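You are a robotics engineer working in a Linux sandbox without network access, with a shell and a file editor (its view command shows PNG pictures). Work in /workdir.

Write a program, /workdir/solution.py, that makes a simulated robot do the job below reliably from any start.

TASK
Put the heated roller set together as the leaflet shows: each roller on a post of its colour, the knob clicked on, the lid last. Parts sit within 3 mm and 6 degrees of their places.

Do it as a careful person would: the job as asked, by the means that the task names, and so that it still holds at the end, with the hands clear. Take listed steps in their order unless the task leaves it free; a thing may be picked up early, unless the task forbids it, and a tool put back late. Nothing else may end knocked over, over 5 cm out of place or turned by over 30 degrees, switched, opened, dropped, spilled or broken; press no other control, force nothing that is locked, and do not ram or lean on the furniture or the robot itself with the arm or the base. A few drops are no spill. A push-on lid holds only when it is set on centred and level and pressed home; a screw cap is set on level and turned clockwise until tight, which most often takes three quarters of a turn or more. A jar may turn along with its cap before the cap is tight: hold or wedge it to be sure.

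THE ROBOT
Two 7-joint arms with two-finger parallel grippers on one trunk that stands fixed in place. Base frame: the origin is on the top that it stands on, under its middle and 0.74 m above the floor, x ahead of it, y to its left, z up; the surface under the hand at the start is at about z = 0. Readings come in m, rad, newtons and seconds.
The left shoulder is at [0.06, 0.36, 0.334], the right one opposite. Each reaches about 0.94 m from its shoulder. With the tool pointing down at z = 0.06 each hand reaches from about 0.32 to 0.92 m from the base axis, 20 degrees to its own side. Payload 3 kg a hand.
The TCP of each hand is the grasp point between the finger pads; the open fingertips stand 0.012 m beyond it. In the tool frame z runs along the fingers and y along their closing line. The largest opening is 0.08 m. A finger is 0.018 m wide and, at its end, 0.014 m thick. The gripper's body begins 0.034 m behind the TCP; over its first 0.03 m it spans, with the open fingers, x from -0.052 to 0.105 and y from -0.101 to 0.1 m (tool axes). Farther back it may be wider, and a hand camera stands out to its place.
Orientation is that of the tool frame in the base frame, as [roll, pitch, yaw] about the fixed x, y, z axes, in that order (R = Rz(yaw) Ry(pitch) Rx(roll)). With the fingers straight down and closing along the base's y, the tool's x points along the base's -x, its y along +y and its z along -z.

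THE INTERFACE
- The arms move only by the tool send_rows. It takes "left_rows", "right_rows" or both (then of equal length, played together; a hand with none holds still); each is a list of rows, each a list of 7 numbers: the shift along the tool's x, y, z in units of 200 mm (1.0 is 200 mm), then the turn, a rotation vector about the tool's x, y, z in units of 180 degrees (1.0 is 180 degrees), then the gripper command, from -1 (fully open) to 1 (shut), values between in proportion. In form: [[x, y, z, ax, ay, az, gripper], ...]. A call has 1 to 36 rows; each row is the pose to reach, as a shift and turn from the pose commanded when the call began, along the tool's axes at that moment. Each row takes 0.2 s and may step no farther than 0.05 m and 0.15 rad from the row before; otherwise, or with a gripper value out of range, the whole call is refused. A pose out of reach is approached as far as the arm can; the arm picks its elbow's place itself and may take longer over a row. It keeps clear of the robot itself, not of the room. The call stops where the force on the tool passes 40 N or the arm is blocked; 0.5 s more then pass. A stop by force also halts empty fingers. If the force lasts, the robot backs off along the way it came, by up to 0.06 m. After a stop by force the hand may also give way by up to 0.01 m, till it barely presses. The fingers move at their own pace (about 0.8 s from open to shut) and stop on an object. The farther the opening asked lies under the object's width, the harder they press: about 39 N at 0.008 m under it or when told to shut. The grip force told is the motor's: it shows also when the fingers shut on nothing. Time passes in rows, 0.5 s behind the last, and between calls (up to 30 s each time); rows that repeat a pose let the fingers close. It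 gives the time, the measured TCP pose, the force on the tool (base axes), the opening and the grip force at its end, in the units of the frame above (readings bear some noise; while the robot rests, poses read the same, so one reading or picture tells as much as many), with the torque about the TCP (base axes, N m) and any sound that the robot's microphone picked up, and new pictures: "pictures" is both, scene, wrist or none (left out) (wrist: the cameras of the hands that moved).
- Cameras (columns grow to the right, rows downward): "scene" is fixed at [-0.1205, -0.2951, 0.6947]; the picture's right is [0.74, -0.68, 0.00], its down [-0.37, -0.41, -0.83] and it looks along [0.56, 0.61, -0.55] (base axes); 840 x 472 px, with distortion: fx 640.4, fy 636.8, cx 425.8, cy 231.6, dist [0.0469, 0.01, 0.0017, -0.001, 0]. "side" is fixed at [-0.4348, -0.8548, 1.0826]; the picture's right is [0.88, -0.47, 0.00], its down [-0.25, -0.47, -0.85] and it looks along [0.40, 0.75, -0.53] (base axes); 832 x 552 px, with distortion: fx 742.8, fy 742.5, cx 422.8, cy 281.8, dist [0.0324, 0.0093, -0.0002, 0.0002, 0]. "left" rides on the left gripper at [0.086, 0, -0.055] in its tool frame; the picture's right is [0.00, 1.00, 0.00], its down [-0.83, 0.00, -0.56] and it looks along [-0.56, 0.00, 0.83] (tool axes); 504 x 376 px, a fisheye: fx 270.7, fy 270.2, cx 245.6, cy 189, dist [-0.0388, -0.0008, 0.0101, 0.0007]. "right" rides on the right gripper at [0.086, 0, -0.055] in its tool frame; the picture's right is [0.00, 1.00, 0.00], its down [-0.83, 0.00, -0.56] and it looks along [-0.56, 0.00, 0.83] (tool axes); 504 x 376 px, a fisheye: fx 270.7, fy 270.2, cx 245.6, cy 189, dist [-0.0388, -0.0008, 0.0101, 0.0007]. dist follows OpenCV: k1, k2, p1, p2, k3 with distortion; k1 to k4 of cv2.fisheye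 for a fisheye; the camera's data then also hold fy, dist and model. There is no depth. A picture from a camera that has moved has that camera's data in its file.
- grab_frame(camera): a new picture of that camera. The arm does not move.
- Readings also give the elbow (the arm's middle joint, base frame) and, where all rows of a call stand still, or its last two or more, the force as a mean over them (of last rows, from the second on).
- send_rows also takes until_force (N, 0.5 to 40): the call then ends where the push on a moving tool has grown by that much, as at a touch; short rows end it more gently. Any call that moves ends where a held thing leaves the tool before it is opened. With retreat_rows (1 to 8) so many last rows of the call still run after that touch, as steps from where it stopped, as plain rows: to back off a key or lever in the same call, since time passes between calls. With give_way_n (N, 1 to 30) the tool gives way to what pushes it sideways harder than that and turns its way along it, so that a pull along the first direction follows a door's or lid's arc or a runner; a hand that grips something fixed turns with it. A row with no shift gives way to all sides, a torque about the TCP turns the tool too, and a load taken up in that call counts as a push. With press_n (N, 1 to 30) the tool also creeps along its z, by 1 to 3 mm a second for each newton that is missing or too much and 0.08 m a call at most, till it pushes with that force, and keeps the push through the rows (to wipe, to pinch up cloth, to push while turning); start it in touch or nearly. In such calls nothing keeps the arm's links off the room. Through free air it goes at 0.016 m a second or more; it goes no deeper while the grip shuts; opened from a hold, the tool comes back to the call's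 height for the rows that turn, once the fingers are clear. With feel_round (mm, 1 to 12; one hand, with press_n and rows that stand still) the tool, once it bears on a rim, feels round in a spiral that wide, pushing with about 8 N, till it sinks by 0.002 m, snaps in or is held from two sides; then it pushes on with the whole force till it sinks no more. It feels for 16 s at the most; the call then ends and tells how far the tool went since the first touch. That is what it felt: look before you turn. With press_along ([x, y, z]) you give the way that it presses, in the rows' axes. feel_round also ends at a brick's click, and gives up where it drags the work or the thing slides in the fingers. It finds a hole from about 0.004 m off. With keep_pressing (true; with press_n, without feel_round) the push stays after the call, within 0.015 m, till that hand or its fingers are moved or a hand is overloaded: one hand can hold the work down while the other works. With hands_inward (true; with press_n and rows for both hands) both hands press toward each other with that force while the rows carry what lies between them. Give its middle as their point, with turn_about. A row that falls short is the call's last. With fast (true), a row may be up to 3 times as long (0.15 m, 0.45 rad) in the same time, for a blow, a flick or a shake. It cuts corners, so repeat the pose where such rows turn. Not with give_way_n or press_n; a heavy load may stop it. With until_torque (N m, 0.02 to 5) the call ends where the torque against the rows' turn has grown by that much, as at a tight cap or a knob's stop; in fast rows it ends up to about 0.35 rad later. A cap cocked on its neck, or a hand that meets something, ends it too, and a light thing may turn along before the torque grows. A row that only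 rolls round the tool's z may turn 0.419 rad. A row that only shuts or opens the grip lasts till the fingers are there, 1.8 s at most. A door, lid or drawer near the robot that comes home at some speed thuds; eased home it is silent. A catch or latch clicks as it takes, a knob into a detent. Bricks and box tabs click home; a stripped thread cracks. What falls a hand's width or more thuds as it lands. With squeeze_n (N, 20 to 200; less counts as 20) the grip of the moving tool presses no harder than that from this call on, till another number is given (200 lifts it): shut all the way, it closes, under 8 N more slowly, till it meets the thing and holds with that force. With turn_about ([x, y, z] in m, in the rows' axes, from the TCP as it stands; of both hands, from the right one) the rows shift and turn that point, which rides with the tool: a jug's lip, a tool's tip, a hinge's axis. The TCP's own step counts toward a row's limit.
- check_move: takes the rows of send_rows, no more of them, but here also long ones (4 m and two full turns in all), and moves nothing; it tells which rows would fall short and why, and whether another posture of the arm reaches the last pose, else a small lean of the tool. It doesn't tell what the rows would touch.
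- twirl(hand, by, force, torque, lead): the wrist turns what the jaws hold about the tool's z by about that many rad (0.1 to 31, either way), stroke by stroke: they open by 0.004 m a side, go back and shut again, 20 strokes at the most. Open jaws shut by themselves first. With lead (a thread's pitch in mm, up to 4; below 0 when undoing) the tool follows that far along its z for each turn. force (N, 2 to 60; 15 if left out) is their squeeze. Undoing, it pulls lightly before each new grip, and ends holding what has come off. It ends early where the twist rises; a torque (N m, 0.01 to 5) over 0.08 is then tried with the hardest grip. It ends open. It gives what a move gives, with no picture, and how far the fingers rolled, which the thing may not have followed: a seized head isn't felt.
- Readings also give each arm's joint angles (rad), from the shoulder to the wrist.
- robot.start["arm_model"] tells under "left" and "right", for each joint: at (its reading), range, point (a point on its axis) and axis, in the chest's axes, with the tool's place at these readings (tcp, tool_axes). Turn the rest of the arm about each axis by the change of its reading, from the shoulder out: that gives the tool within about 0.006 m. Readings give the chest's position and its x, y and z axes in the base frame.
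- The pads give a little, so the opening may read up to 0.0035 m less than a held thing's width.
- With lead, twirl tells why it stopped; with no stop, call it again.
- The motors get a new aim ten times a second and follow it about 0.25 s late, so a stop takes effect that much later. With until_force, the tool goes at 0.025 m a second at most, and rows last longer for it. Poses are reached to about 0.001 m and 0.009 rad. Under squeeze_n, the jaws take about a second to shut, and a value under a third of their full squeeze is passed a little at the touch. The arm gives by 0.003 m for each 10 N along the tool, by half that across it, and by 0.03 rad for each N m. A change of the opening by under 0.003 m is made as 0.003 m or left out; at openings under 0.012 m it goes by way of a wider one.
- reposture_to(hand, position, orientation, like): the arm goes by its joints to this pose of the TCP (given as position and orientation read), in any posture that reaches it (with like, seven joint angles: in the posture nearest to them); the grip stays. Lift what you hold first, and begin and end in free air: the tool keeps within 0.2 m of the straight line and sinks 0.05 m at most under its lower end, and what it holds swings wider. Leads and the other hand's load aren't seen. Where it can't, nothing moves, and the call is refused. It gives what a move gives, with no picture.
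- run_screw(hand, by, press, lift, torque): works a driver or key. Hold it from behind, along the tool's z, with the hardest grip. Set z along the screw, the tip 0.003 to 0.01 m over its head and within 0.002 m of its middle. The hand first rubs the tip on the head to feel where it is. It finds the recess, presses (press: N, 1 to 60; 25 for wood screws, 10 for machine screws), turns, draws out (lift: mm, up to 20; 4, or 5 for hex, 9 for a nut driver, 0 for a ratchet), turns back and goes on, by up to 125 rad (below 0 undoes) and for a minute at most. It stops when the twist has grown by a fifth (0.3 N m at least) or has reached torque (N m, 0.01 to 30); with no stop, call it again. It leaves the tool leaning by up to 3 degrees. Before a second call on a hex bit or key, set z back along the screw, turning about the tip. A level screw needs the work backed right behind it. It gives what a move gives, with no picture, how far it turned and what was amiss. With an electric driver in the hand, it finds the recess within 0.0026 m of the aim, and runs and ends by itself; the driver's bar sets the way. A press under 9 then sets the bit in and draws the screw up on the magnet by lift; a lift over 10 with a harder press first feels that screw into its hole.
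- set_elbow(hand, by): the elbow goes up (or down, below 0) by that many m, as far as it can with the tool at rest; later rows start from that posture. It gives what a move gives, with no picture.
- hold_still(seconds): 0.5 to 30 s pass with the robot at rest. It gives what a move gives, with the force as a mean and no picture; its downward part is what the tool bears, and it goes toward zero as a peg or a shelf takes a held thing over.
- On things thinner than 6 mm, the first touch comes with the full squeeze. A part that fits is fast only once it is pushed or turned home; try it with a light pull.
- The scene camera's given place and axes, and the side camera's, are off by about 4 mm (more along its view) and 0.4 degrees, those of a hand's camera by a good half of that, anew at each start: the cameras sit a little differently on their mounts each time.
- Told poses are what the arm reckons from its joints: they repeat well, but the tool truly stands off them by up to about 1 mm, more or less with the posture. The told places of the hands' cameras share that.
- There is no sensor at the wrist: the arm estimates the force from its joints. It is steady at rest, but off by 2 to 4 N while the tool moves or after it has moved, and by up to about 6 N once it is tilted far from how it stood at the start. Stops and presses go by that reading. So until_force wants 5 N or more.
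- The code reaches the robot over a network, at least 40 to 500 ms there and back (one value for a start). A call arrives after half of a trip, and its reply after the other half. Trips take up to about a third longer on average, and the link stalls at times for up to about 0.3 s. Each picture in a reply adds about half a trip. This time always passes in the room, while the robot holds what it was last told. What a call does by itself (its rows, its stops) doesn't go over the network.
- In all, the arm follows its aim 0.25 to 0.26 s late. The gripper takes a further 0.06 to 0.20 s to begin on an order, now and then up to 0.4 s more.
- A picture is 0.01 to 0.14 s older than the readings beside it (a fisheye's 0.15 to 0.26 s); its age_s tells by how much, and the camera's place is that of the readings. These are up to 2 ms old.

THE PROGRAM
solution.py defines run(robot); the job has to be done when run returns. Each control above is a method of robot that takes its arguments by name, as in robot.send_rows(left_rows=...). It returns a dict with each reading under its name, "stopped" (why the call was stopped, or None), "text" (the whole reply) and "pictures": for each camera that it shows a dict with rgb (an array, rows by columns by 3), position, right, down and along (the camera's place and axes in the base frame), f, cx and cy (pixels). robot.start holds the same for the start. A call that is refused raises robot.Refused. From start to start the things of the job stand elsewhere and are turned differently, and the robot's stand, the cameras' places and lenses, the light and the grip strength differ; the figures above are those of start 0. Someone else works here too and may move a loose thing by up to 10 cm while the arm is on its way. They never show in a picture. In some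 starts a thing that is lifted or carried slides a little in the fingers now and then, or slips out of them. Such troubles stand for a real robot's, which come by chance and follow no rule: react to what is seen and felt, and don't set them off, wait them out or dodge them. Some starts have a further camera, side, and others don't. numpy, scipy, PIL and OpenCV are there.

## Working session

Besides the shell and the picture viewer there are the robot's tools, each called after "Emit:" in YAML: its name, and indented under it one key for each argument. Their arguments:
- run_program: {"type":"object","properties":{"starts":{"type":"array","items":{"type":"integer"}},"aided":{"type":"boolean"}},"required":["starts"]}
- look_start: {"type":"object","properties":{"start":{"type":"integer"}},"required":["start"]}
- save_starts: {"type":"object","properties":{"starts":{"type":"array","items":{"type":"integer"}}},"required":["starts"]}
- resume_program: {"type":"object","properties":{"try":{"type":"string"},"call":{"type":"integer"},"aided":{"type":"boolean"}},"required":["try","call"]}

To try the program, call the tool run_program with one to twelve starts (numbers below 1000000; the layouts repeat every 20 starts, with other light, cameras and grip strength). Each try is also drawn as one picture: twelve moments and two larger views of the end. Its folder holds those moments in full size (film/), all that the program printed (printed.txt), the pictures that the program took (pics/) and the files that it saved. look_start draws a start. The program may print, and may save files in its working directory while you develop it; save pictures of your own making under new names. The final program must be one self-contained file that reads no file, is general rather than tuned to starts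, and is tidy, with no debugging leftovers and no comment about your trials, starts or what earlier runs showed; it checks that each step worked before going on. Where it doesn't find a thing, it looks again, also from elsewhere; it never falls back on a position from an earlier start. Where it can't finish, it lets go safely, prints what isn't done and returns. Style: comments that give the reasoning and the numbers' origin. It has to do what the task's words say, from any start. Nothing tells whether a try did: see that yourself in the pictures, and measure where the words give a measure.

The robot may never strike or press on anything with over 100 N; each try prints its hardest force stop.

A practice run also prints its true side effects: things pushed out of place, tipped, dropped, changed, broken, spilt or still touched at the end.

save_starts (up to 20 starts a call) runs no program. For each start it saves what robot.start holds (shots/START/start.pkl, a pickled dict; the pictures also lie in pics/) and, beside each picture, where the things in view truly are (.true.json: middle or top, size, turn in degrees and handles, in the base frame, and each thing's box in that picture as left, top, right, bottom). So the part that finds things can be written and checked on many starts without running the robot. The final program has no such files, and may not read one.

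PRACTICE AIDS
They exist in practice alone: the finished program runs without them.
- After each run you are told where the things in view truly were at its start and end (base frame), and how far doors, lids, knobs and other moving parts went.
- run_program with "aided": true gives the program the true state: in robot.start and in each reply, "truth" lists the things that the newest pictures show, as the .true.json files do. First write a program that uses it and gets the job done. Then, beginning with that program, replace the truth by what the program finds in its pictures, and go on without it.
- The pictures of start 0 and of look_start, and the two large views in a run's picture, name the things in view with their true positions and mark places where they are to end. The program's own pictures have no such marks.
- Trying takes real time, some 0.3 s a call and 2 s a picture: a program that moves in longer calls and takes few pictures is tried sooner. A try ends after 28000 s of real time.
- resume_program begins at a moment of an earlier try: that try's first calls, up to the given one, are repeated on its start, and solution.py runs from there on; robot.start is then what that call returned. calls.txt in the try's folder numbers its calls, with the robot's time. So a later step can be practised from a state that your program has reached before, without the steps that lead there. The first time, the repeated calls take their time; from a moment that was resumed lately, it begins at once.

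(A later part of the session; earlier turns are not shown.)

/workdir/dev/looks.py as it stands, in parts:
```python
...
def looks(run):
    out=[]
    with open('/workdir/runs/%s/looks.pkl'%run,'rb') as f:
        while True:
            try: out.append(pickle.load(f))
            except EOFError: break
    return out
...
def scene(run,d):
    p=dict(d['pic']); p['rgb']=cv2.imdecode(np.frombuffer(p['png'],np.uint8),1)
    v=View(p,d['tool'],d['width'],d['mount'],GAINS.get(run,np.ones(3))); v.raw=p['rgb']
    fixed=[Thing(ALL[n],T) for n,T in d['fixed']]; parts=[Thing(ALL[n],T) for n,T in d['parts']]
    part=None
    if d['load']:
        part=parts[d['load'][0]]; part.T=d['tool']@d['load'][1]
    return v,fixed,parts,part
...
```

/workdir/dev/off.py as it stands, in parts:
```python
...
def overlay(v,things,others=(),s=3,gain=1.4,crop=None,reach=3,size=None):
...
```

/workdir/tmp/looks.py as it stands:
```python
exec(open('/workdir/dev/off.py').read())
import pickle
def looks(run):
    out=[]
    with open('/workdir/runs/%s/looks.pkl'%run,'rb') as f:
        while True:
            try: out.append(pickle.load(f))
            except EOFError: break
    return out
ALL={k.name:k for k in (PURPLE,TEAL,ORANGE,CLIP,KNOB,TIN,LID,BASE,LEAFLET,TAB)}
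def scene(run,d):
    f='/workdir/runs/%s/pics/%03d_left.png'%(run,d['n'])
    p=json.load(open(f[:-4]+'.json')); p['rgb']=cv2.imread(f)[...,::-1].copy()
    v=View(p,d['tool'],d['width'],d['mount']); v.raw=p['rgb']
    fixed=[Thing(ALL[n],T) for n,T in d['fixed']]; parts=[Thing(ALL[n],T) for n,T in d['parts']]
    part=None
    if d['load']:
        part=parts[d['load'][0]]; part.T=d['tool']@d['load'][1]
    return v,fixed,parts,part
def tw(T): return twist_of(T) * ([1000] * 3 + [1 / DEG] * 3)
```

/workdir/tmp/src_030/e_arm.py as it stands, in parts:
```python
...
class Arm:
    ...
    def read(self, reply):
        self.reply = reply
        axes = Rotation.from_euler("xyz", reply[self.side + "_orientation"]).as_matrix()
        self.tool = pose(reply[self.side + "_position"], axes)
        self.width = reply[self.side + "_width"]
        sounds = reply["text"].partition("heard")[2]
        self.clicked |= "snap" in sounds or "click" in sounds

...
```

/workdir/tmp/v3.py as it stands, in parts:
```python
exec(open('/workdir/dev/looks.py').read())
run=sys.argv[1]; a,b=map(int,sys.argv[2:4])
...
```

View /workdir/tmp/a.png

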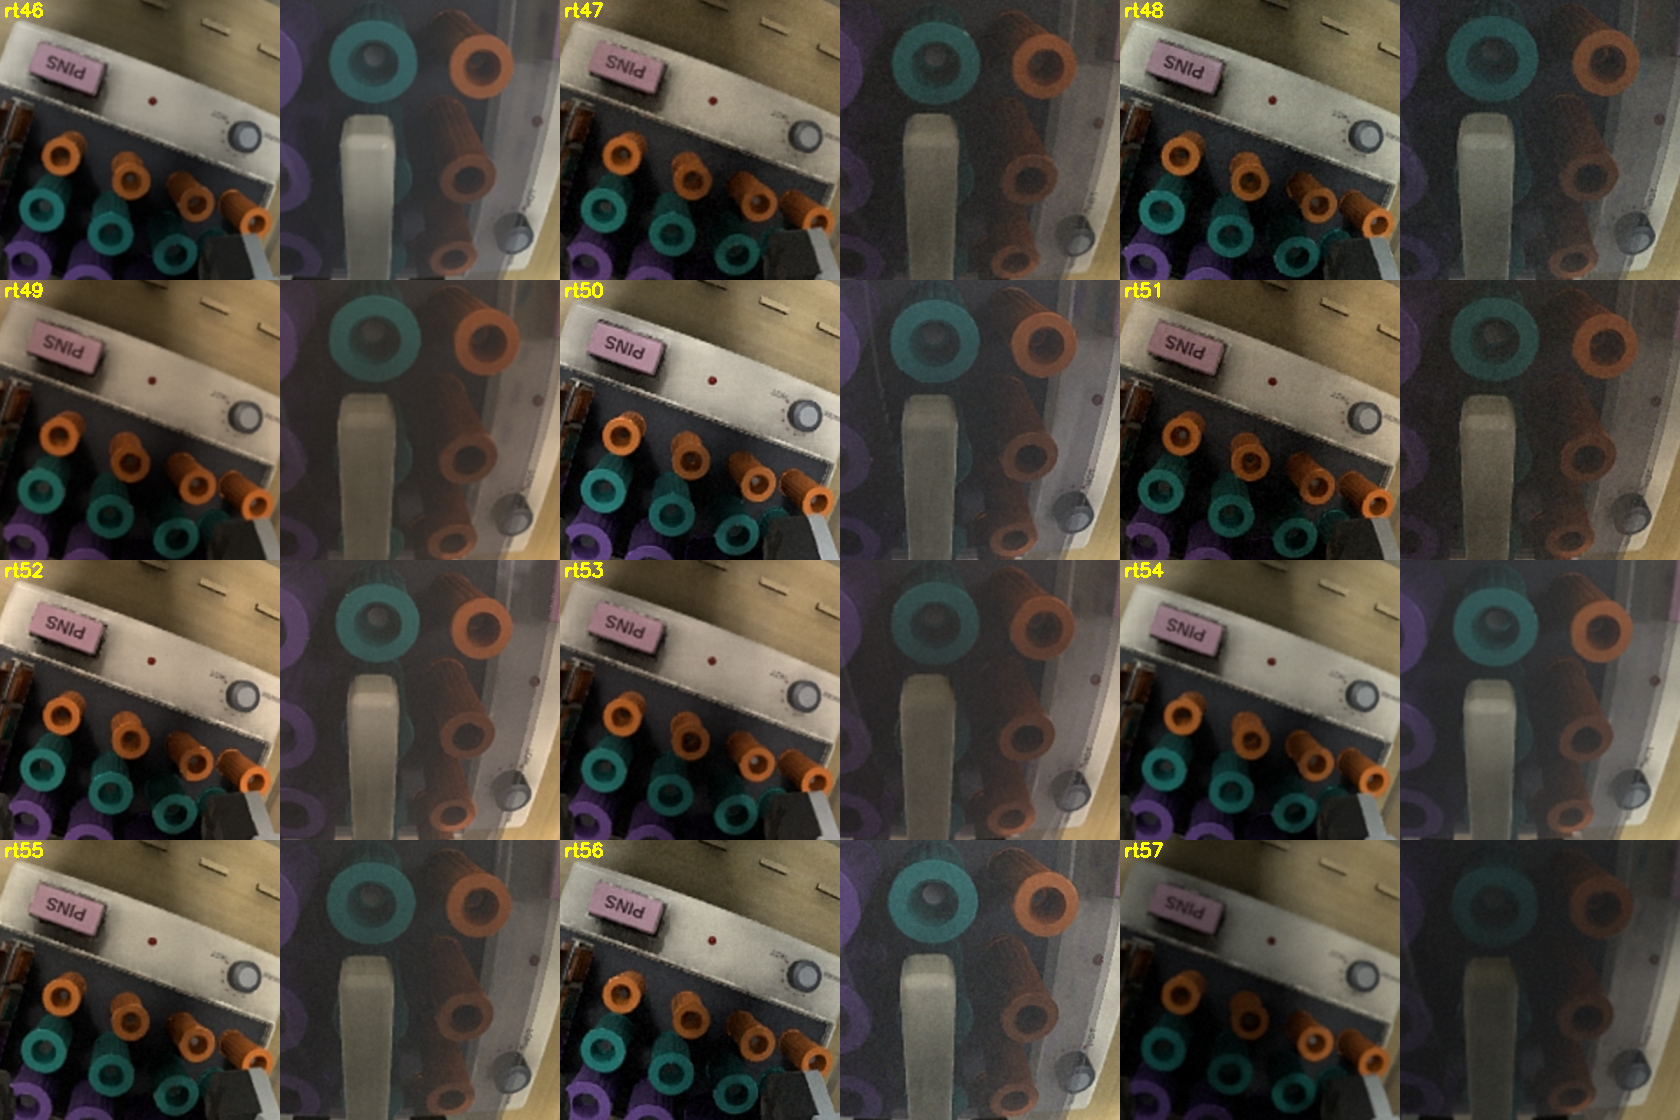

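View /workdir/runs/030_start47/film.png

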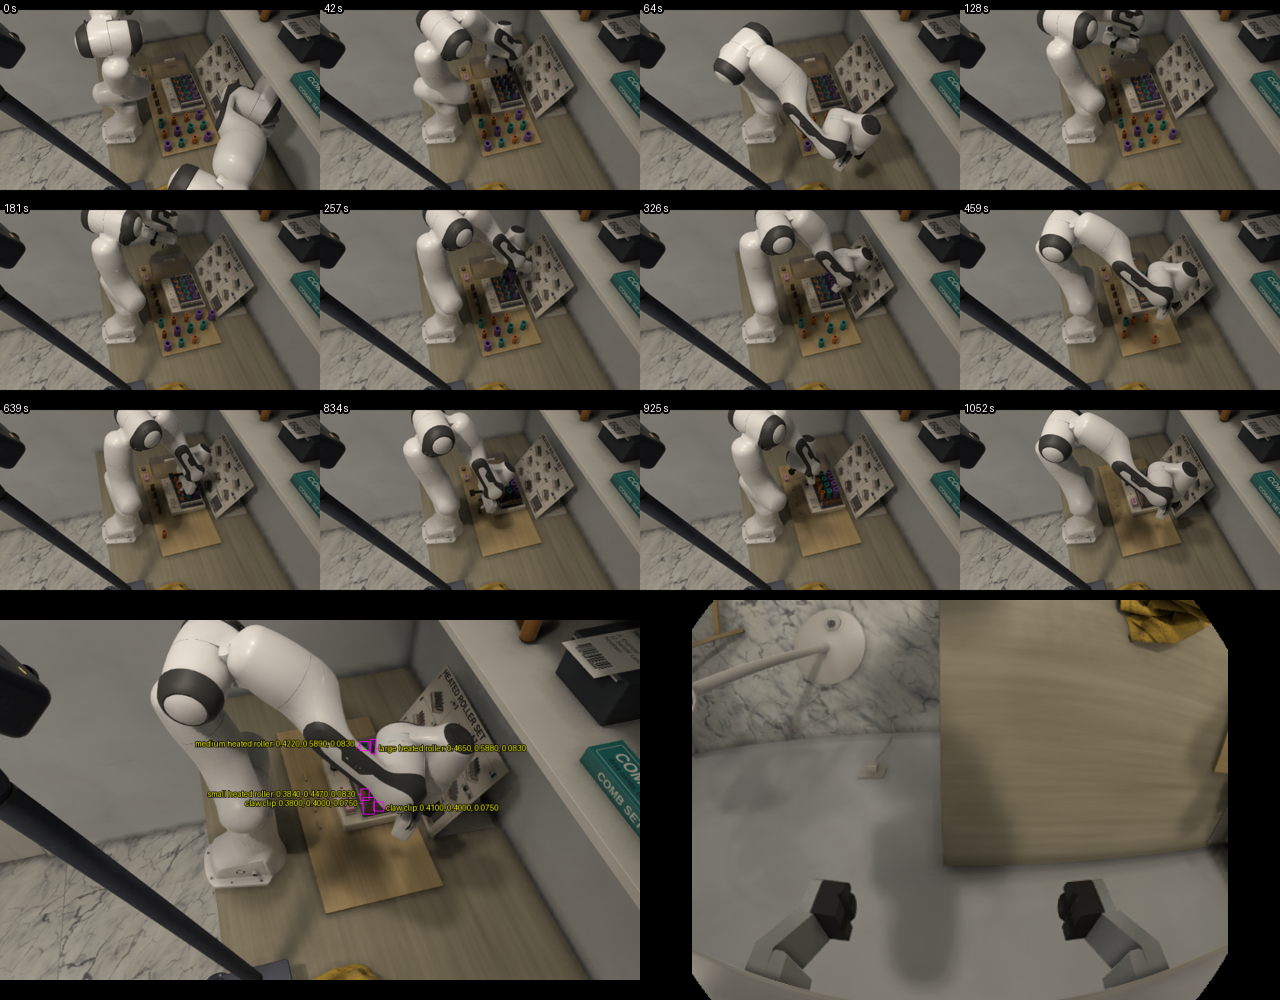

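Emit:
run_program:
  starts: [1013,1014,2015,2016,2017,2018,3019,3020,3021,4022,4023,4024]

```text
start 1013: the program ran to its end; ended at 964 s after 455 calls; force stops 0; side effects: none; picture: runs/031_start1013/film.png
truly, at the start (base frame, m): large heated roller middle [0.225, 0.182, 0.043], turned -90.0 degrees; large heated roller middle [0.297, 0.251, 0.043], turned -90.0 degrees; large heated roller middle [0.441, 0.32, 0.043], turned -90.0 degrees; large heated roller middle [0.441, 0.182, 0.043], turned -90.0 degrees; medium heated roller middle [0.225, 0.32, 0.043], turned -90.0 degrees; medium heated roller middle [0.297, 0.182, 0.043], turned -90.0 degrees; medium heated roller middle [0.369, 0.251, 0.043], turned -90.0 degrees; medium heated roller middle [0.441, 0.251, 0.043], turned -90.0 degrees; small heated roller middle [0.225, 0.251, 0.043], turned -90.0 degrees; small heated roller middle [0.297, 0.32, 0.043], turned -90.0 degrees; small heated roller middle [0.369, 0.32, 0.043], turned -90.0 degrees; small heated roller middle [0.369, 0.182, 0.043], turned -90.0 degrees; claw clip middle [0.24, 0.59, 0.035], turned -90.0 degrees; claw clip middle [0.24, 0.53, 0.035], turned -90.0 degrees; claw clip middle [0.24, 0.47, 0.035], turned -90.0 degrees; claw clip middle [0.24, 0.41, 0.035], turned -90.0 degrees
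truly, at the end (base frame, m): large heated roller middle [0.465, 0.493, 0.083], turned -30.0 degrees; large heated roller middle [0.465, 0.541, 0.083], turned -2.0 degrees; large heated roller middle [0.531, 0.505, 0.036], turned -157.0 degrees; large heated roller middle [0.465, 0.588, 0.083], turned -8.0 degrees; medium heated roller middle [0.225, 0.32, 0.043], turned -90.0 degrees; medium heated roller middle [0.297, 0.182, 0.043], turned -90.0 degrees; medium heated roller middle [0.369, 0.251, 0.043], turned -90.0 degrees; medium heated roller middle [0.441, 0.251, 0.043], turned -90.0 degrees; small heated roller middle [0.225, 0.251, 0.043], turned -90.0 degrees; small heated roller middle [0.297, 0.319, 0.043], turned -91.0 degrees; small heated roller middle [0.33, 0.332, 0.023], turned -113.0 degrees; small heated roller middle [0.369, 0.182, 0.043], turned -90.0 degrees; claw clip middle [0.24, 0.59, 0.035], turned -90.0 degrees; claw clip middle [0.24, 0.53, 0.035], turned -90.0 degrees; claw clip middle [0.24, 0.47, 0.035], turned -90.0 degrees; claw clip middle [0.24, 0.41, 0.035], turned -90.0 degrees
Setback: the part slipped out of the fingers
Setback: the part slipped out of the fingers
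Setback: no purple roller can be gripped
Setback: no purple roller can be gripped
Setback: no purple roller can be gripped
Setback: no purple roller can be gripped
Setback: no purple roller can be gripped
Setback: no purple roller can be gripped
Setback: no purple roller can be gripped
Not done: purple roller, teal roller, teal roller, teal roller, teal roller, orange roller, orange roller, orange roller, orange roller, clip, clip, clip, clip, knob, tin, lid

start 1014: the program ran to its end; ended at 1143 s after 568 calls; force stops 0; side effects: none; picture: runs/031_start1014/film.png
truly, at the start (base frame, m): large heated roller middle [0.225, 0.182, 0.043], turned -90.0 degrees; large heated roller middle [0.297, 0.251, 0.043], turned -90.0 degrees; large heated roller middle [0.441, 0.32, 0.043], turned -90.0 degrees; large heated roller middle [0.441, 0.182, 0.043], turned -90.0 degrees; medium heated roller middle [0.225, 0.32, 0.043], turned -90.0 degrees; medium heated roller middle [0.297, 0.182, 0.043], turned -90.0 degrees; medium heated roller middle [0.369, 0.251, 0.043], turned -90.0 degrees; medium heated roller middle [0.441, 0.251, 0.043], turned -90.0 degrees; small heated roller middle [0.225, 0.251, 0.043], turned -90.0 degrees; small heated roller middle [0.297, 0.32, 0.043], turned -90.0 degrees; small heated roller middle [0.369, 0.32, 0.043], turned -90.0 degrees; small heated roller middle [0.369, 0.182, 0.043], turned -90.0 degrees; claw clip middle [0.24, 0.59, 0.035], turned -90.0 degrees; claw clip middle [0.24, 0.53, 0.035], turned -90.0 degrees; claw clip middle [0.24, 0.47, 0.035], turned -90.0 degrees; claw clip middle [0.24, 0.41, 0.035], turned -90.0 degrees
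truly, at the end (base frame, m): large heated roller middle [0.466, 0.447, 0.083], turned -89.0 degrees; large heated roller middle [0.465, 0.494, 0.083], turned -111.0 degrees; large heated roller middle [0.465, 0.541, 0.083], turned -25.0 degrees; large heated roller middle [0.465, 0.588, 0.083], turned -7.0 degrees; medium heated roller middle [0.422, 0.447, 0.083], turned 11.0 degrees; medium heated roller middle [0.422, 0.494, 0.083], turned -97.0 degrees; medium heated roller middle [0.422, 0.541, 0.083], turned 2.0 degrees; medium heated roller middle [0.422, 0.587, 0.083], turned -22.0 degrees; small heated roller middle [0.225, 0.251, 0.043], turned -90.0 degrees; small heated roller middle [0.417, 0.42, 0.064], turned -90.0 degrees; small heated roller middle [0.384, 0.541, 0.083], turned -85.0 degrees; small heated roller middle [0.384, 0.588, 0.083], turned -22.0 degrees; claw clip middle [0.24, 0.59, 0.035], turned -90.0 degrees; claw clip middle [0.24, 0.53, 0.035], turned -90.0 degrees; claw clip middle [0.24, 0.47, 0.035], turned -90.0 degrees; claw clip middle [0.24, 0.41, 0.035], turned -90.0 degrees
Setback: the part slipped out of the fingers
Setback: the part slipped out of the fingers
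Setback: the part slipped out of the fingers
Setback: no orange roller can be gripped
Setback: no orange roller can be gripped
Setback: no orange roller can be gripped
Setback: no orange roller can be gripped
Setback: no orange roller can be gripped
Setback: no orange roller can be gripped
Not done: orange roller, orange roller, clip, clip, clip, clip, knob, tin, lid

start 2015: the program ran to its end; ended at 1132 s after 489 calls; force stops 0; side effects: none; picture: runs/031_start2015/film.png
truly, at the start (base frame, m): large heated roller middle [0.225, 0.182, 0.043], turned -90.0 degrees; large heated roller middle [0.297, 0.251, 0.043], turned -90.0 degrees; large heated roller middle [0.441, 0.32, 0.043], turned -90.0 degrees; large heated roller middle [0.441, 0.182, 0.043], turned -90.0 degrees; medium heated roller middle [0.225, 0.32, 0.043], turned -90.0 degrees; medium heated roller middle [0.297, 0.182, 0.043], turned -90.0 degrees; medium heated roller middle [0.369, 0.251, 0.043], turned -90.0 degrees; medium heated roller middle [0.441, 0.251, 0.043], turned -90.0 degrees; small heated roller middle [0.225, 0.251, 0.043], turned -90.0 degrees; small heated roller middle [0.297, 0.32, 0.043], turned -90.0 degrees; small heated roller middle [0.369, 0.32, 0.043], turned -90.0 degrees; small heated roller middle [0.369, 0.182, 0.043], turned -90.0 degrees; claw clip middle [0.24, 0.59, 0.035], turned -90.0 degrees; claw clip middle [0.24, 0.53, 0.035], turned -90.0 degrees; claw clip middle [0.24, 0.47, 0.035], turned -90.0 degrees; claw clip middle [0.24, 0.41, 0.035], turned -90.0 degrees
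truly, at the end (base frame, m): large heated roller middle [0.465, 0.448, 0.083], turned -104.0 degrees; large heated roller middle [0.465, 0.493, 0.083], turned -111.0 degrees; large heated roller middle [0.465, 0.542, 0.083], turned -22.0 degrees; large heated roller middle [0.465, 0.588, 0.083], turned -2.0 degrees; medium heated roller middle [0.422, 0.447, 0.083], turned -78.0 degrees; medium heated roller middle [0.422, 0.494, 0.083], turned -5.0 degrees; medium heated roller middle [0.422, 0.542, 0.083], turned -4.0 degrees; medium heated roller middle [0.422, 0.589, 0.083], turned -33.0 degrees; small heated roller middle [0.384, 0.447, 0.083], turned -57.0 degrees; small heated roller middle [0.385, 0.494, 0.083], turned -80.0 degrees; small heated roller middle [0.384, 0.541, 0.083], turned -66.0 degrees; small heated roller middle [0.384, 0.589, 0.083], turned -51.0 degrees; claw clip middle [0.469, 0.4, 0.075], turned 180.0 degrees; claw clip middle [0.439, 0.4, 0.075], turned 180.0 degrees; claw clip middle [0.379, 0.4, 0.075], turned 0.0 degrees; claw clip middle [0.409, 0.4, 0.075], turned 0.0 degrees
Setback: the part slipped out of the fingers
Setback: the part slipped out of the fingers
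Setback: the part slipped out of the fingers
Setback: the part slipped out of the fingers
STAGE DONE, drops 4

start 2016: the program ran to its end; ended at 1101 s after 503 calls; force stops 0; side effects: none; picture: runs/031_start2016/film.png
truly, at the start (base frame, m): large heated roller middle [0.225, 0.182, 0.043], turned -90.0 degrees; large heated roller middle [0.297, 0.251, 0.043], turned -90.0 degrees; large heated roller middle [0.441, 0.32, 0.043], turned -90.0 degrees; large heated roller middle [0.441, 0.182, 0.043], turned -90.0 degrees; medium heated roller middle [0.225, 0.32, 0.043], turned -90.0 degrees; medium heated roller middle [0.297, 0.182, 0.043], turned -90.0 degrees; medium heated roller middle [0.369, 0.251, 0.043], turned -90.0 degrees; medium heated roller middle [0.441, 0.251, 0.043], turned -90.0 degrees; small heated roller middle [0.225, 0.251, 0.043], turned -90.0 degrees; small heated roller middle [0.297, 0.32, 0.043], turned -90.0 degrees; small heated roller middle [0.369, 0.32, 0.043], turned -90.0 degrees; small heated roller middle [0.369, 0.182, 0.043], turned -90.0 degrees; claw clip middle [0.24, 0.59, 0.035], turned -90.0 degrees; claw clip middle [0.24, 0.53, 0.035], turned -90.0 degrees; claw clip middle [0.24, 0.47, 0.035], turned -90.0 degrees; claw clip middle [0.24, 0.41, 0.035], turned -90.0 degrees
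truly, at the end (base frame, m): large heated roller middle [0.465, 0.494, 0.083], turned -89.0 degrees; large heated roller middle [0.465, 0.448, 0.083], turned -46.0 degrees; large heated roller middle [0.465, 0.541, 0.083], turned -21.0 degrees; large heated roller middle [0.465, 0.589, 0.083], turned -1.0 degrees; medium heated roller middle [0.423, 0.447, 0.083], turned -48.0 degrees; medium heated roller middle [0.422, 0.494, 0.083], turned -13.0 degrees; medium heated roller middle [0.422, 0.542, 0.083], turned -25.0 degrees; medium heated roller middle [0.421, 0.588, 0.083], turned -37.0 degrees; small heated roller middle [0.384, 0.447, 0.083], turned -50.0 degrees; small heated roller middle [0.384, 0.494, 0.083], turned -78.0 degrees; small heated roller middle [0.384, 0.541, 0.083], turned -62.0 degrees; small heated roller middle [0.384, 0.588, 0.083], turned -24.0 degrees; claw clip middle [0.469, 0.4, 0.075], turned 180.0 degrees; claw clip middle [0.379, 0.4, 0.075], turned 0.0 degrees; claw clip middle [0.439, 0.4, 0.075], turned 180.0 degrees; claw clip middle [0.409, 0.4, 0.075], turned 180.0 degrees
Setback: the purple roller isn't where it was
Setback: the part slipped out of the fingers
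Setback: the part slipped out of the fingers
Setback: the part slipped out of the fingers
Setback: the part slipped out of the fingers
STAGE DONE, drops 4

start 2017: the program ran to its end; ended at 1037 s after 484 calls; force stops 0; side effects: none; picture: runs/031_start2017/film.png
truly, at the start (base frame, m): large heated roller middle [0.225, 0.182, 0.043], turned -90.0 degrees; large heated roller middle [0.297, 0.251, 0.043], turned -90.0 degrees; large heated roller middle [0.441, 0.32, 0.043], turned -90.0 degrees; large heated roller middle [0.441, 0.182, 0.043], turned -90.0 degrees; medium heated roller middle [0.225, 0.32, 0.043], turned -90.0 degrees; medium heated roller middle [0.297, 0.182, 0.043], turned -90.0 degrees; medium heated roller middle [0.369, 0.251, 0.043], turned -90.0 degrees; medium heated roller middle [0.441, 0.251, 0.043], turned -90.0 degrees; small heated roller middle [0.225, 0.251, 0.043], turned -90.0 degrees; small heated roller middle [0.297, 0.32, 0.043], turned -90.0 degrees; small heated roller middle [0.369, 0.32, 0.043], turned -90.0 degrees; small heated roller middle [0.369, 0.182, 0.043], turned -90.0 degrees; claw clip middle [0.24, 0.59, 0.035], turned -90.0 degrees; claw clip middle [0.24, 0.53, 0.035], turned -90.0 degrees; claw clip middle [0.24, 0.47, 0.035], turned -90.0 degrees; claw clip middle [0.24, 0.41, 0.035], turned -90.0 degrees
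truly, at the end (base frame, m): large heated roller middle [0.465, 0.447, 0.083], turned -96.0 degrees; large heated roller middle [0.466, 0.493, 0.083], turned -116.0 degrees; large heated roller middle [0.465, 0.587, 0.083], turned -26.0 degrees; large heated roller middle [0.465, 0.54, 0.083], turned -1.0 degrees; medium heated roller middle [0.422, 0.447, 0.083], turned -50.0 degrees; medium heated roller middle [0.422, 0.494, 0.083], turned -75.0 degrees; medium heated roller middle [0.422, 0.541, 0.083], turned -29.0 degrees; medium heated roller middle [0.422, 0.588, 0.083], turned -22.0 degrees; small heated roller middle [0.384, 0.447, 0.083], turned -62.0 degrees; small heated roller middle [0.384, 0.494, 0.083], turned -79.0 degrees; small heated roller middle [0.384, 0.541, 0.083], turned -81.0 degrees; small heated roller middle [0.384, 0.588, 0.083], turned -7.0 degrees; claw clip middle [0.469, 0.4, 0.075], turned 180.0 degrees; claw clip middle [0.439, 0.4, 0.075], turned 180.0 degrees; claw clip middle [0.41, 0.4, 0.075], turned 0.0 degrees; claw clip middle [0.38, 0.4, 0.075], turned 0.0 degrees
Setback: the part slipped out of the fingers
Setback: the part slipped out of the fingers
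Setback: the part slipped out of the fingers
Setback: the part slipped out of the fingers
STAGE DONE, drops 3

start 2018: the program ran to its end; ended at 1116 s after 522 calls; force stops 0; side effects: none; picture: runs/031_start2018/film.png
truly, at the start (base frame, m): large heated roller middle [0.225, 0.182, 0.043], turned -90.0 degrees; large heated roller middle [0.297, 0.251, 0.043], turned -90.0 degrees; large heated roller middle [0.441, 0.32, 0.043], turned -90.0 degrees; large heated roller middle [0.441, 0.182, 0.043], turned -90.0 degrees; medium heated roller middle [0.225, 0.32, 0.043], turned -90.0 degrees; medium heated roller middle [0.297, 0.182, 0.043], turned -90.0 degrees; medium heated roller middle [0.369, 0.251, 0.043], turned -90.0 degrees; medium heated roller middle [0.441, 0.251, 0.043], turned -90.0 degrees; small heated roller middle [0.225, 0.251, 0.043], turned -90.0 degrees; small heated roller middle [0.297, 0.32, 0.043], turned -90.0 degrees; small heated roller middle [0.369, 0.32, 0.043], turned -90.0 degrees; small heated roller middle [0.369, 0.182, 0.043], turned -90.0 degrees; claw clip middle [0.24, 0.59, 0.035], turned -90.0 degrees; claw clip middle [0.24, 0.53, 0.035], turned -90.0 degrees; claw clip middle [0.24, 0.47, 0.035], turned -90.0 degrees; claw clip middle [0.24, 0.41, 0.035], turned -90.0 degrees
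truly, at the end (base frame, m): large heated roller middle [0.465, 0.448, 0.083], turned -80.0 degrees; large heated roller middle [0.465, 0.494, 0.083], turned -102.0 degrees; large heated roller middle [0.465, 0.588, 0.083], turned -23.0 degrees; large heated roller middle [0.465, 0.541, 0.083], turned -51.0 degrees; medium heated roller middle [0.422, 0.447, 0.083], turned -84.0 degrees; medium heated roller middle [0.422, 0.494, 0.083], turned -15.0 degrees; medium heated roller middle [0.422, 0.541, 0.083], turned -22.0 degrees; medium heated roller middle [0.422, 0.588, 0.083], turned -29.0 degrees; small heated roller middle [0.385, 0.447, 0.083], turned -57.0 degrees; small heated roller middle [0.385, 0.494, 0.083], turned -75.0 degrees; small heated roller middle [0.384, 0.541, 0.083], turned -64.0 degrees; small heated roller middle [0.384, 0.588, 0.083], turned -23.0 degrees; claw clip middle [0.469, 0.4, 0.075], turned 180.0 degrees; claw clip middle [0.44, 0.4, 0.075], turned 180.0 degrees; claw clip middle [0.38, 0.4, 0.075], turned -180.0 degrees; claw clip middle [0.41, 0.4, 0.075], turned 0.0 degrees
Setback: the purple roller isn't where it was
Setback: the part slipped out of the fingers
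Setback: the part slipped out of the fingers
Setback: the part slipped out of the fingers
Setback: the part slipped out of the fingers
STAGE DONE, drops 4

start 3019: the program ran to its end; ended at 1642 s after 850 calls; force stops 0; side effects: none; picture: runs/031_start3019/film.png
truly, at the start (base frame, m): large heated roller middle [0.225, 0.182, 0.043], turned -90.0 degrees; large heated roller middle [0.297, 0.251, 0.043], turned -90.0 degrees; large heated roller middle [0.441, 0.32, 0.043], turned -90.0 degrees; large heated roller middle [0.441, 0.182, 0.043], turned -90.0 degrees; medium heated roller middle [0.225, 0.32, 0.043], turned -90.0 degrees; medium heated roller middle [0.297, 0.182, 0.043], turned -90.0 degrees; medium heated roller middle [0.369, 0.251, 0.043], turned -90.0 degrees; medium heated roller middle [0.441, 0.251, 0.043], turned -90.0 degrees; small heated roller middle [0.225, 0.251, 0.043], turned -90.0 degrees; small heated roller middle [0.297, 0.32, 0.043], turned -90.0 degrees; small heated roller middle [0.369, 0.32, 0.043], turned -90.0 degrees; small heated roller middle [0.369, 0.182, 0.043], turned -90.0 degrees; claw clip middle [0.24, 0.59, 0.035], turned -90.0 degrees; claw clip middle [0.24, 0.53, 0.035], turned -90.0 degrees; claw clip middle [0.24, 0.47, 0.035], turned -90.0 degrees; claw clip middle [0.24, 0.41, 0.035], turned -90.0 degrees
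truly, at the end (base frame, m): large heated roller middle [0.466, 0.447, 0.083], turned -90.0 degrees; large heated roller middle [0.465, 0.494, 0.083], turned -112.0 degrees; large heated roller middle [0.466, 0.588, 0.083], turned -22.0 degrees; large heated roller middle [0.465, 0.54, 0.083], turned 3.0 degrees; medium heated roller middle [0.423, 0.447, 0.083], turned -79.0 degrees; medium heated roller middle [0.423, 0.494, 0.083], turned -5.0 degrees; medium heated roller middle [0.422, 0.541, 0.083], turned -17.0 degrees; medium heated roller middle [0.423, 0.588, 0.083], turned -37.0 degrees; small heated roller middle [0.384, 0.447, 0.083], turned -52.0 degrees; small heated roller middle [0.384, 0.493, 0.083], turned -82.0 degrees; small heated roller middle [0.384, 0.541, 0.083], turned -65.0 degrees; small heated roller middle [0.384, 0.587, 0.083], turned -51.0 degrees; claw clip middle [0.469, 0.4, 0.075], turned 180.0 degrees; claw clip middle [0.379, 0.4, 0.075], turned 0.0 degrees; claw clip middle [0.44, 0.4, 0.075], turned -180.0 degrees; claw clip middle [0.41, 0.4, 0.075], turned 0.0 degrees
Setback: the part slipped out of the fingers
Setback: the clip was only just got into the open, and may lie any way
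Setback: the part slipped out of the fingers
Setback: the part slipped out of the fingers
Setback: the tin has its label on another side
Setback: the part slipped out of the fingers
Setback: the part slipped out of the fingers
Setback: the tin can't stand there
Setback: the tin was only just got into the open, and may lie any way
Setback: the tin has its label on another side
STAGE DONE, drops 4

start 3020: the program ran to its end; ended at 909 s after 460 calls; force stops 0; side effects: none; picture: runs/031_start3020/film.png
truly, at the start (base frame, m): large heated roller middle [0.225, 0.182, 0.043], turned -90.0 degrees; large heated roller middle [0.297, 0.251, 0.043], turned -90.0 degrees; large heated roller middle [0.441, 0.32, 0.043], turned -90.0 degrees; large heated roller middle [0.441, 0.182, 0.043], turned -90.0 degrees; medium heated roller middle [0.225, 0.32, 0.043], turned -90.0 degrees; medium heated roller middle [0.297, 0.182, 0.043], turned -90.0 degrees; medium heated roller middle [0.369, 0.251, 0.043], turned -90.0 degrees; medium heated roller middle [0.441, 0.251, 0.043], turned -90.0 degrees; small heated roller middle [0.225, 0.251, 0.043], turned -90.0 degrees; small heated roller middle [0.297, 0.32, 0.043], turned -90.0 degrees; small heated roller middle [0.369, 0.32, 0.043], turned -90.0 degrees; small heated roller middle [0.369, 0.182, 0.043], turned -90.0 degrees; claw clip middle [0.24, 0.59, 0.035], turned -90.0 degrees; claw clip middle [0.24, 0.53, 0.035], turned -90.0 degrees; claw clip middle [0.24, 0.47, 0.035], turned -90.0 degrees; claw clip middle [0.24, 0.41, 0.035], turned -90.0 degrees
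truly, at the end (base frame, m): large heated roller middle [0.465, 0.447, 0.083], turned -107.0 degrees; large heated roller middle [0.465, 0.493, 0.083], turned -110.0 degrees; large heated roller middle [0.465, 0.588, 0.083], turned -20.0 degrees; large heated roller middle [0.465, 0.54, 0.083], turned 1.0 degrees; medium heated roller middle [0.423, 0.447, 0.083], turned -79.0 degrees; medium heated roller middle [0.422, 0.494, 0.083], turned -79.0 degrees; medium heated roller middle [0.422, 0.541, 0.083], turned -96.0 degrees; medium heated roller middle [0.422, 0.588, 0.083], turned -28.0 degrees; small heated roller middle [0.384, 0.447, 0.083], turned -56.0 degrees; small heated roller middle [0.384, 0.494, 0.083], turned -84.0 degrees; small heated roller middle [0.384, 0.541, 0.083], turned -83.0 degrees; small heated roller middle [0.384, 0.588, 0.083], turned -31.0 degrees; claw clip middle [0.469, 0.4, 0.075], turned 180.0 degrees; claw clip middle [0.44, 0.4, 0.075], turned 180.0 degrees; claw clip middle [0.41, 0.4, 0.075], turned 180.0 degrees; claw clip middle [0.38, 0.4, 0.075], turned 0.0 degrees
Setback: the part slipped out of the fingers
STAGE DONE, drops 1

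start 3021: the program ran to its end; ended at 1101 s after 564 calls; force stops 0; side effects: none; picture: runs/031_start3021/film.png
truly, at the start (base frame, m): large heated roller middle [0.225, 0.182, 0.043], turned -90.0 degrees; large heated roller middle [0.297, 0.251, 0.043], turned -90.0 degrees; large heated roller middle [0.441, 0.32, 0.043], turned -90.0 degrees; large heated roller middle [0.441, 0.182, 0.043], turned -90.0 degrees; medium heated roller middle [0.225, 0.32, 0.043], turned -90.0 degrees; medium heated roller middle [0.297, 0.182, 0.043], turned -90.0 degrees; medium heated roller middle [0.369, 0.251, 0.043], turned -90.0 degrees; medium heated roller middle [0.441, 0.251, 0.043], turned -90.0 degrees; small heated roller middle [0.225, 0.251, 0.043], turned -90.0 degrees; small heated roller middle [0.297, 0.32, 0.043], turned -90.0 degrees; small heated roller middle [0.369, 0.32, 0.043], turned -90.0 degrees; small heated roller middle [0.369, 0.182, 0.043], turned -90.0 degrees; claw clip middle [0.24, 0.59, 0.035], turned -90.0 degrees; claw clip middle [0.24, 0.53, 0.035], turned -90.0 degrees; claw clip middle [0.24, 0.47, 0.035], turned -90.0 degrees; claw clip middle [0.24, 0.41, 0.035], turned -90.0 degrees
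truly, at the end (base frame, m): large heated roller middle [0.465, 0.447, 0.083], turned -88.0 degrees; large heated roller middle [0.465, 0.494, 0.083], turned -101.0 degrees; large heated roller middle [0.465, 0.587, 0.083], turned -20.0 degrees; large heated roller middle [0.465, 0.541, 0.083], turned -1.0 degrees; medium heated roller middle [0.422, 0.447, 0.083], turned -50.0 degrees; medium heated roller middle [0.422, 0.495, 0.083], turned -7.0 degrees; medium heated roller middle [0.422, 0.541, 0.083], turned -27.0 degrees; medium heated roller middle [0.422, 0.588, 0.083], turned -23.0 degrees; small heated roller middle [0.384, 0.447, 0.083], turned -49.0 degrees; small heated roller middle [0.384, 0.494, 0.083], turned -84.0 degrees; small heated roller middle [0.384, 0.54, 0.083], turned -71.0 degrees; small heated roller middle [0.385, 0.588, 0.083], turned -23.0 degrees; claw clip middle [0.469, 0.4, 0.075], turned -180.0 degrees; claw clip middle [0.44, 0.4, 0.075], turned 180.0 degrees; claw clip middle [0.41, 0.4, 0.075], turned -180.0 degrees; claw clip middle [0.38, 0.4, 0.075], turned 180.0 degrees
Setback: the part slipped out of the fingers
Setback: the part slipped out of the fingers
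Setback: the part slipped out of the fingers
Setback: the part slipped out of the fingers
STAGE DONE, drops 4

start 4022: the program ran to its end; ended at 1420 s after 654 calls; force stops 0; side effects: none; picture: runs/031_start4022/film.png
truly, at the start (base frame, m): large heated roller middle [0.225, 0.182, 0.043], turned -90.0 degrees; large heated roller middle [0.297, 0.251, 0.043], turned -90.0 degrees; large heated roller middle [0.441, 0.32, 0.043], turned -90.0 degrees; large heated roller middle [0.441, 0.182, 0.043], turned -90.0 degrees; medium heated roller middle [0.225, 0.32, 0.043], turned -90.0 degrees; medium heated roller middle [0.297, 0.182, 0.043], turned -90.0 degrees; medium heated roller middle [0.369, 0.251, 0.043], turned -90.0 degrees; medium heated roller middle [0.441, 0.251, 0.043], turned -90.0 degrees; small heated roller middle [0.225, 0.251, 0.043], turned -90.0 degrees; small heated roller middle [0.297, 0.32, 0.043], turned -90.0 degrees; small heated roller middle [0.369, 0.32, 0.043], turned -90.0 degrees; small heated roller middle [0.369, 0.182, 0.043], turned -90.0 degrees; claw clip middle [0.24, 0.59, 0.035], turned -90.0 degrees; claw clip middle [0.24, 0.53, 0.035], turned -90.0 degrees; claw clip middle [0.24, 0.47, 0.035], turned -90.0 degrees; claw clip middle [0.24, 0.41, 0.035], turned -90.0 degrees
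truly, at the end (base frame, m): large heated roller middle [0.465, 0.448, 0.083], turned -79.0 degrees; large heated roller middle [0.466, 0.494, 0.083], turned -106.0 degrees; large heated roller middle [0.465, 0.541, 0.083], turned -19.0 degrees; large heated roller middle [0.465, 0.588, 0.083], turned -1.0 degrees; medium heated roller middle [0.422, 0.447, 0.083], turned -49.0 degrees; medium heated roller middle [0.422, 0.494, 0.083], turned -89.0 degrees; medium heated roller middle [0.422, 0.541, 0.083], turned -28.0 degrees; medium heated roller middle [0.423, 0.588, 0.083], turned -26.0 degrees; small heated roller middle [0.385, 0.447, 0.083], turned -54.0 degrees; small heated roller middle [0.385, 0.494, 0.083], turned -83.0 degrees; small heated roller middle [0.384, 0.54, 0.083], turned -73.0 degrees; small heated roller middle [0.384, 0.588, 0.083], turned -25.0 degrees; claw clip middle [0.47, 0.4, 0.075], turned -179.0 degrees; claw clip middle [0.44, 0.4, 0.075], turned 180.0 degrees; claw clip middle [0.41, 0.4, 0.075], turned -180.0 degrees; claw clip middle [0.38, 0.4, 0.075], turned 0.0 degrees
Setback: the part slipped out of the fingers
Setback: the part slipped out of the fingers
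Setback: the part slipped out of the fingers
Setback: the lid didn't stay as it was put
The set is together.

start 4023: the program ran to its end; ended at 1822 s after 697 calls; force stops 0; side effects: none; picture: runs/031_start4023/film.png
truly, at the start (base frame, m): large heated roller middle [0.225, 0.182, 0.043], turned -90.0 degrees; large heated roller middle [0.297, 0.251, 0.043], turned -90.0 degrees; large heated roller middle [0.441, 0.32, 0.043], turned -90.0 degrees; large heated roller middle [0.441, 0.182, 0.043], turned -90.0 degrees; medium heated roller middle [0.225, 0.32, 0.043], turned -90.0 degrees; medium heated roller middle [0.297, 0.182, 0.043], turned -90.0 degrees; medium heated roller middle [0.369, 0.251, 0.043], turned -90.0 degrees; medium heated roller middle [0.441, 0.251, 0.043], turned -90.0 degrees; small heated roller middle [0.225, 0.251, 0.043], turned -90.0 degrees; small heated roller middle [0.297, 0.32, 0.043], turned -90.0 degrees; small heated roller middle [0.369, 0.32, 0.043], turned -90.0 degrees; small heated roller middle [0.369, 0.182, 0.043], turned -90.0 degrees; claw clip middle [0.24, 0.59, 0.035], turned -90.0 degrees; claw clip middle [0.24, 0.53, 0.035], turned -90.0 degrees; claw clip middle [0.24, 0.47, 0.035], turned -90.0 degrees; claw clip middle [0.24, 0.41, 0.035], turned -90.0 degrees
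truly, at the end (base frame, m): large heated roller middle [0.465, 0.448, 0.083], turned -100.0 degrees; large heated roller middle [0.465, 0.495, 0.083], turned -116.0 degrees; large heated roller middle [0.465, 0.588, 0.083], turned -24.0 degrees; large heated roller middle [0.465, 0.541, 0.083], turned 8.0 degrees; medium heated roller middle [0.422, 0.447, 0.083], turned -80.0 degrees; medium heated roller middle [0.423, 0.494, 0.083], turned -4.0 degrees; medium heated roller middle [0.422, 0.541, 0.083], turned -6.0 degrees; medium heated roller middle [0.423, 0.588, 0.083], turned -35.0 degrees; small heated roller middle [0.385, 0.447, 0.083], turned -64.0 degrees; small heated roller middle [0.385, 0.494, 0.083], turned -74.0 degrees; small heated roller middle [0.384, 0.54, 0.083], turned -61.0 degrees; small heated roller middle [0.385, 0.588, 0.083], turned -27.0 degrees; claw clip middle [0.469, 0.4, 0.075], turned 180.0 degrees; claw clip middle [0.439, 0.4, 0.075], turned 180.0 degrees; claw clip middle [0.41, 0.4, 0.075], turned 180.0 degrees; claw clip middle [0.38, 0.4, 0.075], turned 179.0 degrees
Setback: the part slipped out of the fingers
Setback: a purple roller is missing
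Setback: a purple roller is missing
Setback: a purple roller is missing
Setback: a purple roller is missing
Setback: a purple roller is missing
Setback: a purple roller is missing
Not done: purple roller, orange roller, lid

start 4024: the program ran to its end; ended at 1077 s after 541 calls; force stops 0; side effects: none; picture: runs/031_start4024/film.png
truly, at the start (base frame, m): large heated roller middle [0.225, 0.182, 0.043], turned -90.0 degrees; large heated roller middle [0.297, 0.251, 0.043], turned -90.0 degrees; large heated roller middle [0.441, 0.32, 0.043], turned -90.0 degrees; large heated roller middle [0.441, 0.182, 0.043], turned -90.0 degrees; medium heated roller middle [0.225, 0.32, 0.043], turned -90.0 degrees; medium heated roller middle [0.297, 0.182, 0.043], turned -90.0 degrees; medium heated roller middle [0.369, 0.251, 0.043], turned -90.0 degrees; medium heated roller middle [0.441, 0.251, 0.043], turned -90.0 degrees; small heated roller middle [0.225, 0.251, 0.043], turned -90.0 degrees; small heated roller middle [0.297, 0.32, 0.043], turned -90.0 degrees; small heated roller middle [0.369, 0.32, 0.043], turned -90.0 degrees; small heated roller middle [0.369, 0.182, 0.043], turned -90.0 degrees; claw clip middle [0.24, 0.59, 0.035], turned -90.0 degrees; claw clip middle [0.24, 0.53, 0.035], turned -90.0 degrees; claw clip middle [0.24, 0.47, 0.035], turned -90.0 degrees; claw clip middle [0.24, 0.41, 0.035], turned -90.0 degrees
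truly, at the end (base frame, m): large heated roller middle [0.465, 0.448, 0.083], turned -96.0 degrees; large heated roller middle [0.466, 0.494, 0.083], turned -104.0 degrees; large heated roller middle [0.465, 0.541, 0.083], turned -23.0 degrees; large heated roller middle [0.465, 0.588, 0.083], turned -4.0 degrees; medium heated roller middle [0.422, 0.494, 0.083], turned 8.0 degrees; medium heated roller middle [0.423, 0.541, 0.083], turned -179.0 degrees; medium heated roller middle [0.423, 0.588, 0.083], turned -34.0 degrees; medium heated roller middle [0.423, 0.447, 0.083], turned -47.0 degrees; small heated roller middle [0.384, 0.447, 0.083], turned -63.0 degrees; small heated roller middle [0.384, 0.494, 0.083], turned -76.0 degrees; small heated roller middle [0.384, 0.54, 0.083], turned -67.0 degrees; small heated roller middle [0.384, 0.588, 0.083], turned -64.0 degrees; claw clip middle [0.469, 0.4, 0.075], turned 180.0 degrees; claw clip middle [0.44, 0.4, 0.075], turned 180.0 degrees; claw clip middle [0.41, 0.4, 0.075], turned 180.0 degrees; claw clip middle [0.38, 0.4, 0.075], turned 0.0 degrees
Setback: the part slipped out of the fingers
Setback: the part slipped out of the fingers
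The set is together.
```

```bash
cd /workdir && for r in 1013 1014 4022 4023 4024; do echo == $r; grep -E "^(DROP|STOPPED|PARTS False|ROUGH|MOVE-NONE)" runs/031_start$r/log.txt | cut -c1-150 | uniq | head -8; done; echo; grep -E "^(DROP|PARTS|MOVE|PRINT)|part (lid|purple|orange)|fit lid" runs/031_start4023/log.txt | awk '/^DROP/{f=1} f' | head -32 | cut -c1-170
```

```text
== 1013
DROP #59 purple roller at [465.4 541.2 186. ] yaw 45 lean -0 
PARTS False 8.6s 4
PARTS False 13.7s 8
DROP #131 purple roller at [396.2 289.6 185.9] yaw -46 lean 20 
MOVE-NONE #181
MOVE-NONE #203
MOVE-NONE #238
MOVE-NONE #289
== 1014
DROP #123 teal roller at [407.5 320.8 186.8] yaw 7 lean 5 : thud
STOPPED #212 stopped in row 6 (left hand): the held thing left the tool; the commanded pose is now the measured one [0.3704, 0.1831, 0.1876] 0.0 : thu
DROP #270 orange roller at [379.8 458.7 186.5] yaw 0 lean 25 
PARTS False 9.1s 4
PARTS False 14.1s 8
MOVE-NONE #317
MOVE-NONE #351
MOVE-NONE #402
== 4022
DROP #412 lid at [385.  727.1 159.9] yaw -0 lean -0 
PARTS False 12.7s 4
PARTS False 13.8s 8
STOPPED #468 stopped in row 6 (left hand): the held thing left the tool; the commanded pose is now the measured one [0.3841, 0.7282, 0.2171] 0.0 
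PARTS False 13.0s 8
STOPPED #523 stopped in row 4 (left hand): the held thing left the tool; the commanded pose is now the measured one [0.3855, 0.7332, 0.1767] 0.0 
== 4023
DROP #417 lid at [426.7 524.7 218.6] yaw 86 lean 0 
PARTS False 15.1s 4
PARTS False 29.1s 8
PARTS False 36.0s 13
PARTS False 24.8s 8
PARTS False 36.7s 13
PARTS False 35.4s 13
PARTS False 34.1s 13
== 4024
STOPPED #109 stopped in row 4 (left hand): the held thing left the tool; the commanded pose is now the measured one [0.4412, 0.2509, 0.1409] 0.0 
DROP #472 lid at [386.  726.8 159.9] yaw -0 lean -0 
PARTS False 10.2s 4
PARTS False 15.1s 8

DROP #417 lid at [426.7 524.7 218.6] yaw 86 lean 0 
PRINT #418 Setback: the part slipped out of the fingers
PARTS False 15.1s 4
    part purple roller [464.7 587.6  83.6] tilt 0 yaw 75 0.75 102 seated
    part purple roller [464.9 493.4  83.6] tilt 0 yaw -15 0.81 146 seated
    part orange roller [384.  493.6  83.6] tilt 0 yaw 15 0.86 124 seated
    part orange roller [383.8 447.3  83.6] tilt 0 yaw 45 0.93 142 seated
    part purple roller [464.7 540.7  83.7] tilt 0 yaw 75 0.65 131 seated
    part orange roller [384.1 540.4  83.6] tilt 0 yaw 30 0.63 121 seated
PARTS False 29.1s 8
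    part purple roller [465.  493.2  83.6] tilt 0 yaw -15 0.80 254 seated
    part orange roller [384.1 493.5  83.5] tilt 0 yaw 15 0.81 191 seated
    part orange roller [383.8 447.3  83.6] tilt 0 yaw 45 0.93 208 seated
    part purple roller [464.6 540.5  83.6] tilt 0 yaw 75 0.71 243 seated
    part purple roller [464.5 587.5  83.5] tilt 0 yaw 75 0.69 217 seated
    part orange roller [383.9 540.4  83.5] tilt 0 yaw 30 0.63 215 seated
PARTS False 36.0s 13
    part purple roller [465.2 493.3  83.4] tilt 0 yaw -15 0.77 342 seated
    part orange roller [384.3 493.6  83.5] tilt 0 yaw 16 0.75 286 seated
    part orange roller [383.9 447.2  83.5] tilt 0 yaw 44 0.78 322 seated
    part purple roller [464.7 540.5  83.5] tilt 0 yaw 75 0.73 267 seated
    part purple roller [464.5 587.5  83.5] tilt 0 yaw 75 0.60 265 seated
    part orange roller [383.9 540.4  83.5] tilt 0 yaw 31 0.61 303 seated
PRINT #465 Setback: a purple roller is missing
PARTS False 24.8s 8
    part purple roller [465.2 494.5  83.3] tilt 0 yaw -16 0.86 243 seated
    part orange roller [384.5 493.7  83.4] tilt 0 yaw 16 0.78 203 seated
    part orange roller [384.7 447.5  83.5] tilt 0 yaw 45 1.03 211 seated
    part purple roller [464.7 540.9  83.4] tilt 0 yaw 75 0.90 249 seated
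    part purple roller [465.2 447.4  83.6] tilt 0 yaw -0 1.01 245 seated
PARTS False 36.7s 13
    part purple roller [465.4 494.4  83.2] tilt 0 yaw -16 0.85 322 seated
```

```bash
cd /workdir && cat tmp/v3.py; cat > tmp/v5.py <<'E'
# raw looks after given call numbers: RUN:CALL:COUNT ...
exec(open('/workdir/dev/looks.py').read())
ims=[]
for a in sys.argv[1:]:
    run,call,n=a.split(':'); D=[d for d in looks(run) if d['n']>int(call)]
    for k in n.split(','):
        d=D[int(k)]; v=scene(run,d)[0]; im=overlay(v,[],s=1,gain=1.5); cv2.putText(im,'%s #%d'%(run[-4:],d['n']),(4,16),0,.6,(0,255,255),2); ims.append(im)
while len(ims)%3: ims.append(0*ims[0])
cv2.imwrite('tmp/a.png',np.vstack([np.hstack(ims[i:i+3]) for i in range(0,len(ims),3)]))
E
python3 tmp/v5.py 031_start4023:418:1,2,6 031_start1013:131:1,2,3 031_start1014:270:1,2,6
```

```text
exec(open('/workdir/dev/looks.py').read())
run=sys.argv[1]; a,b=map(int,sys.argv[2:4])
ims=[]
for d in looks(run):
    if a<=d['n']<=b:
        v,fixed,parts,held=scene(run,d)
        im=np.clip(v.raw[...,::-1]*1.35,0,255).astype(np.uint8).copy()
        cv2.putText(im,'%d %s'%(d['n'],d['stage']),(4,16),0,.55,(255,255,255),1); ims.append(im)
while len(ims)%4: ims.append(ims[0]*0)
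cv2.imwrite('tmp/a.png',np.vstack([np.hstack(ims[k:k+4]) for k in range(0,len(ims),4)]))
```

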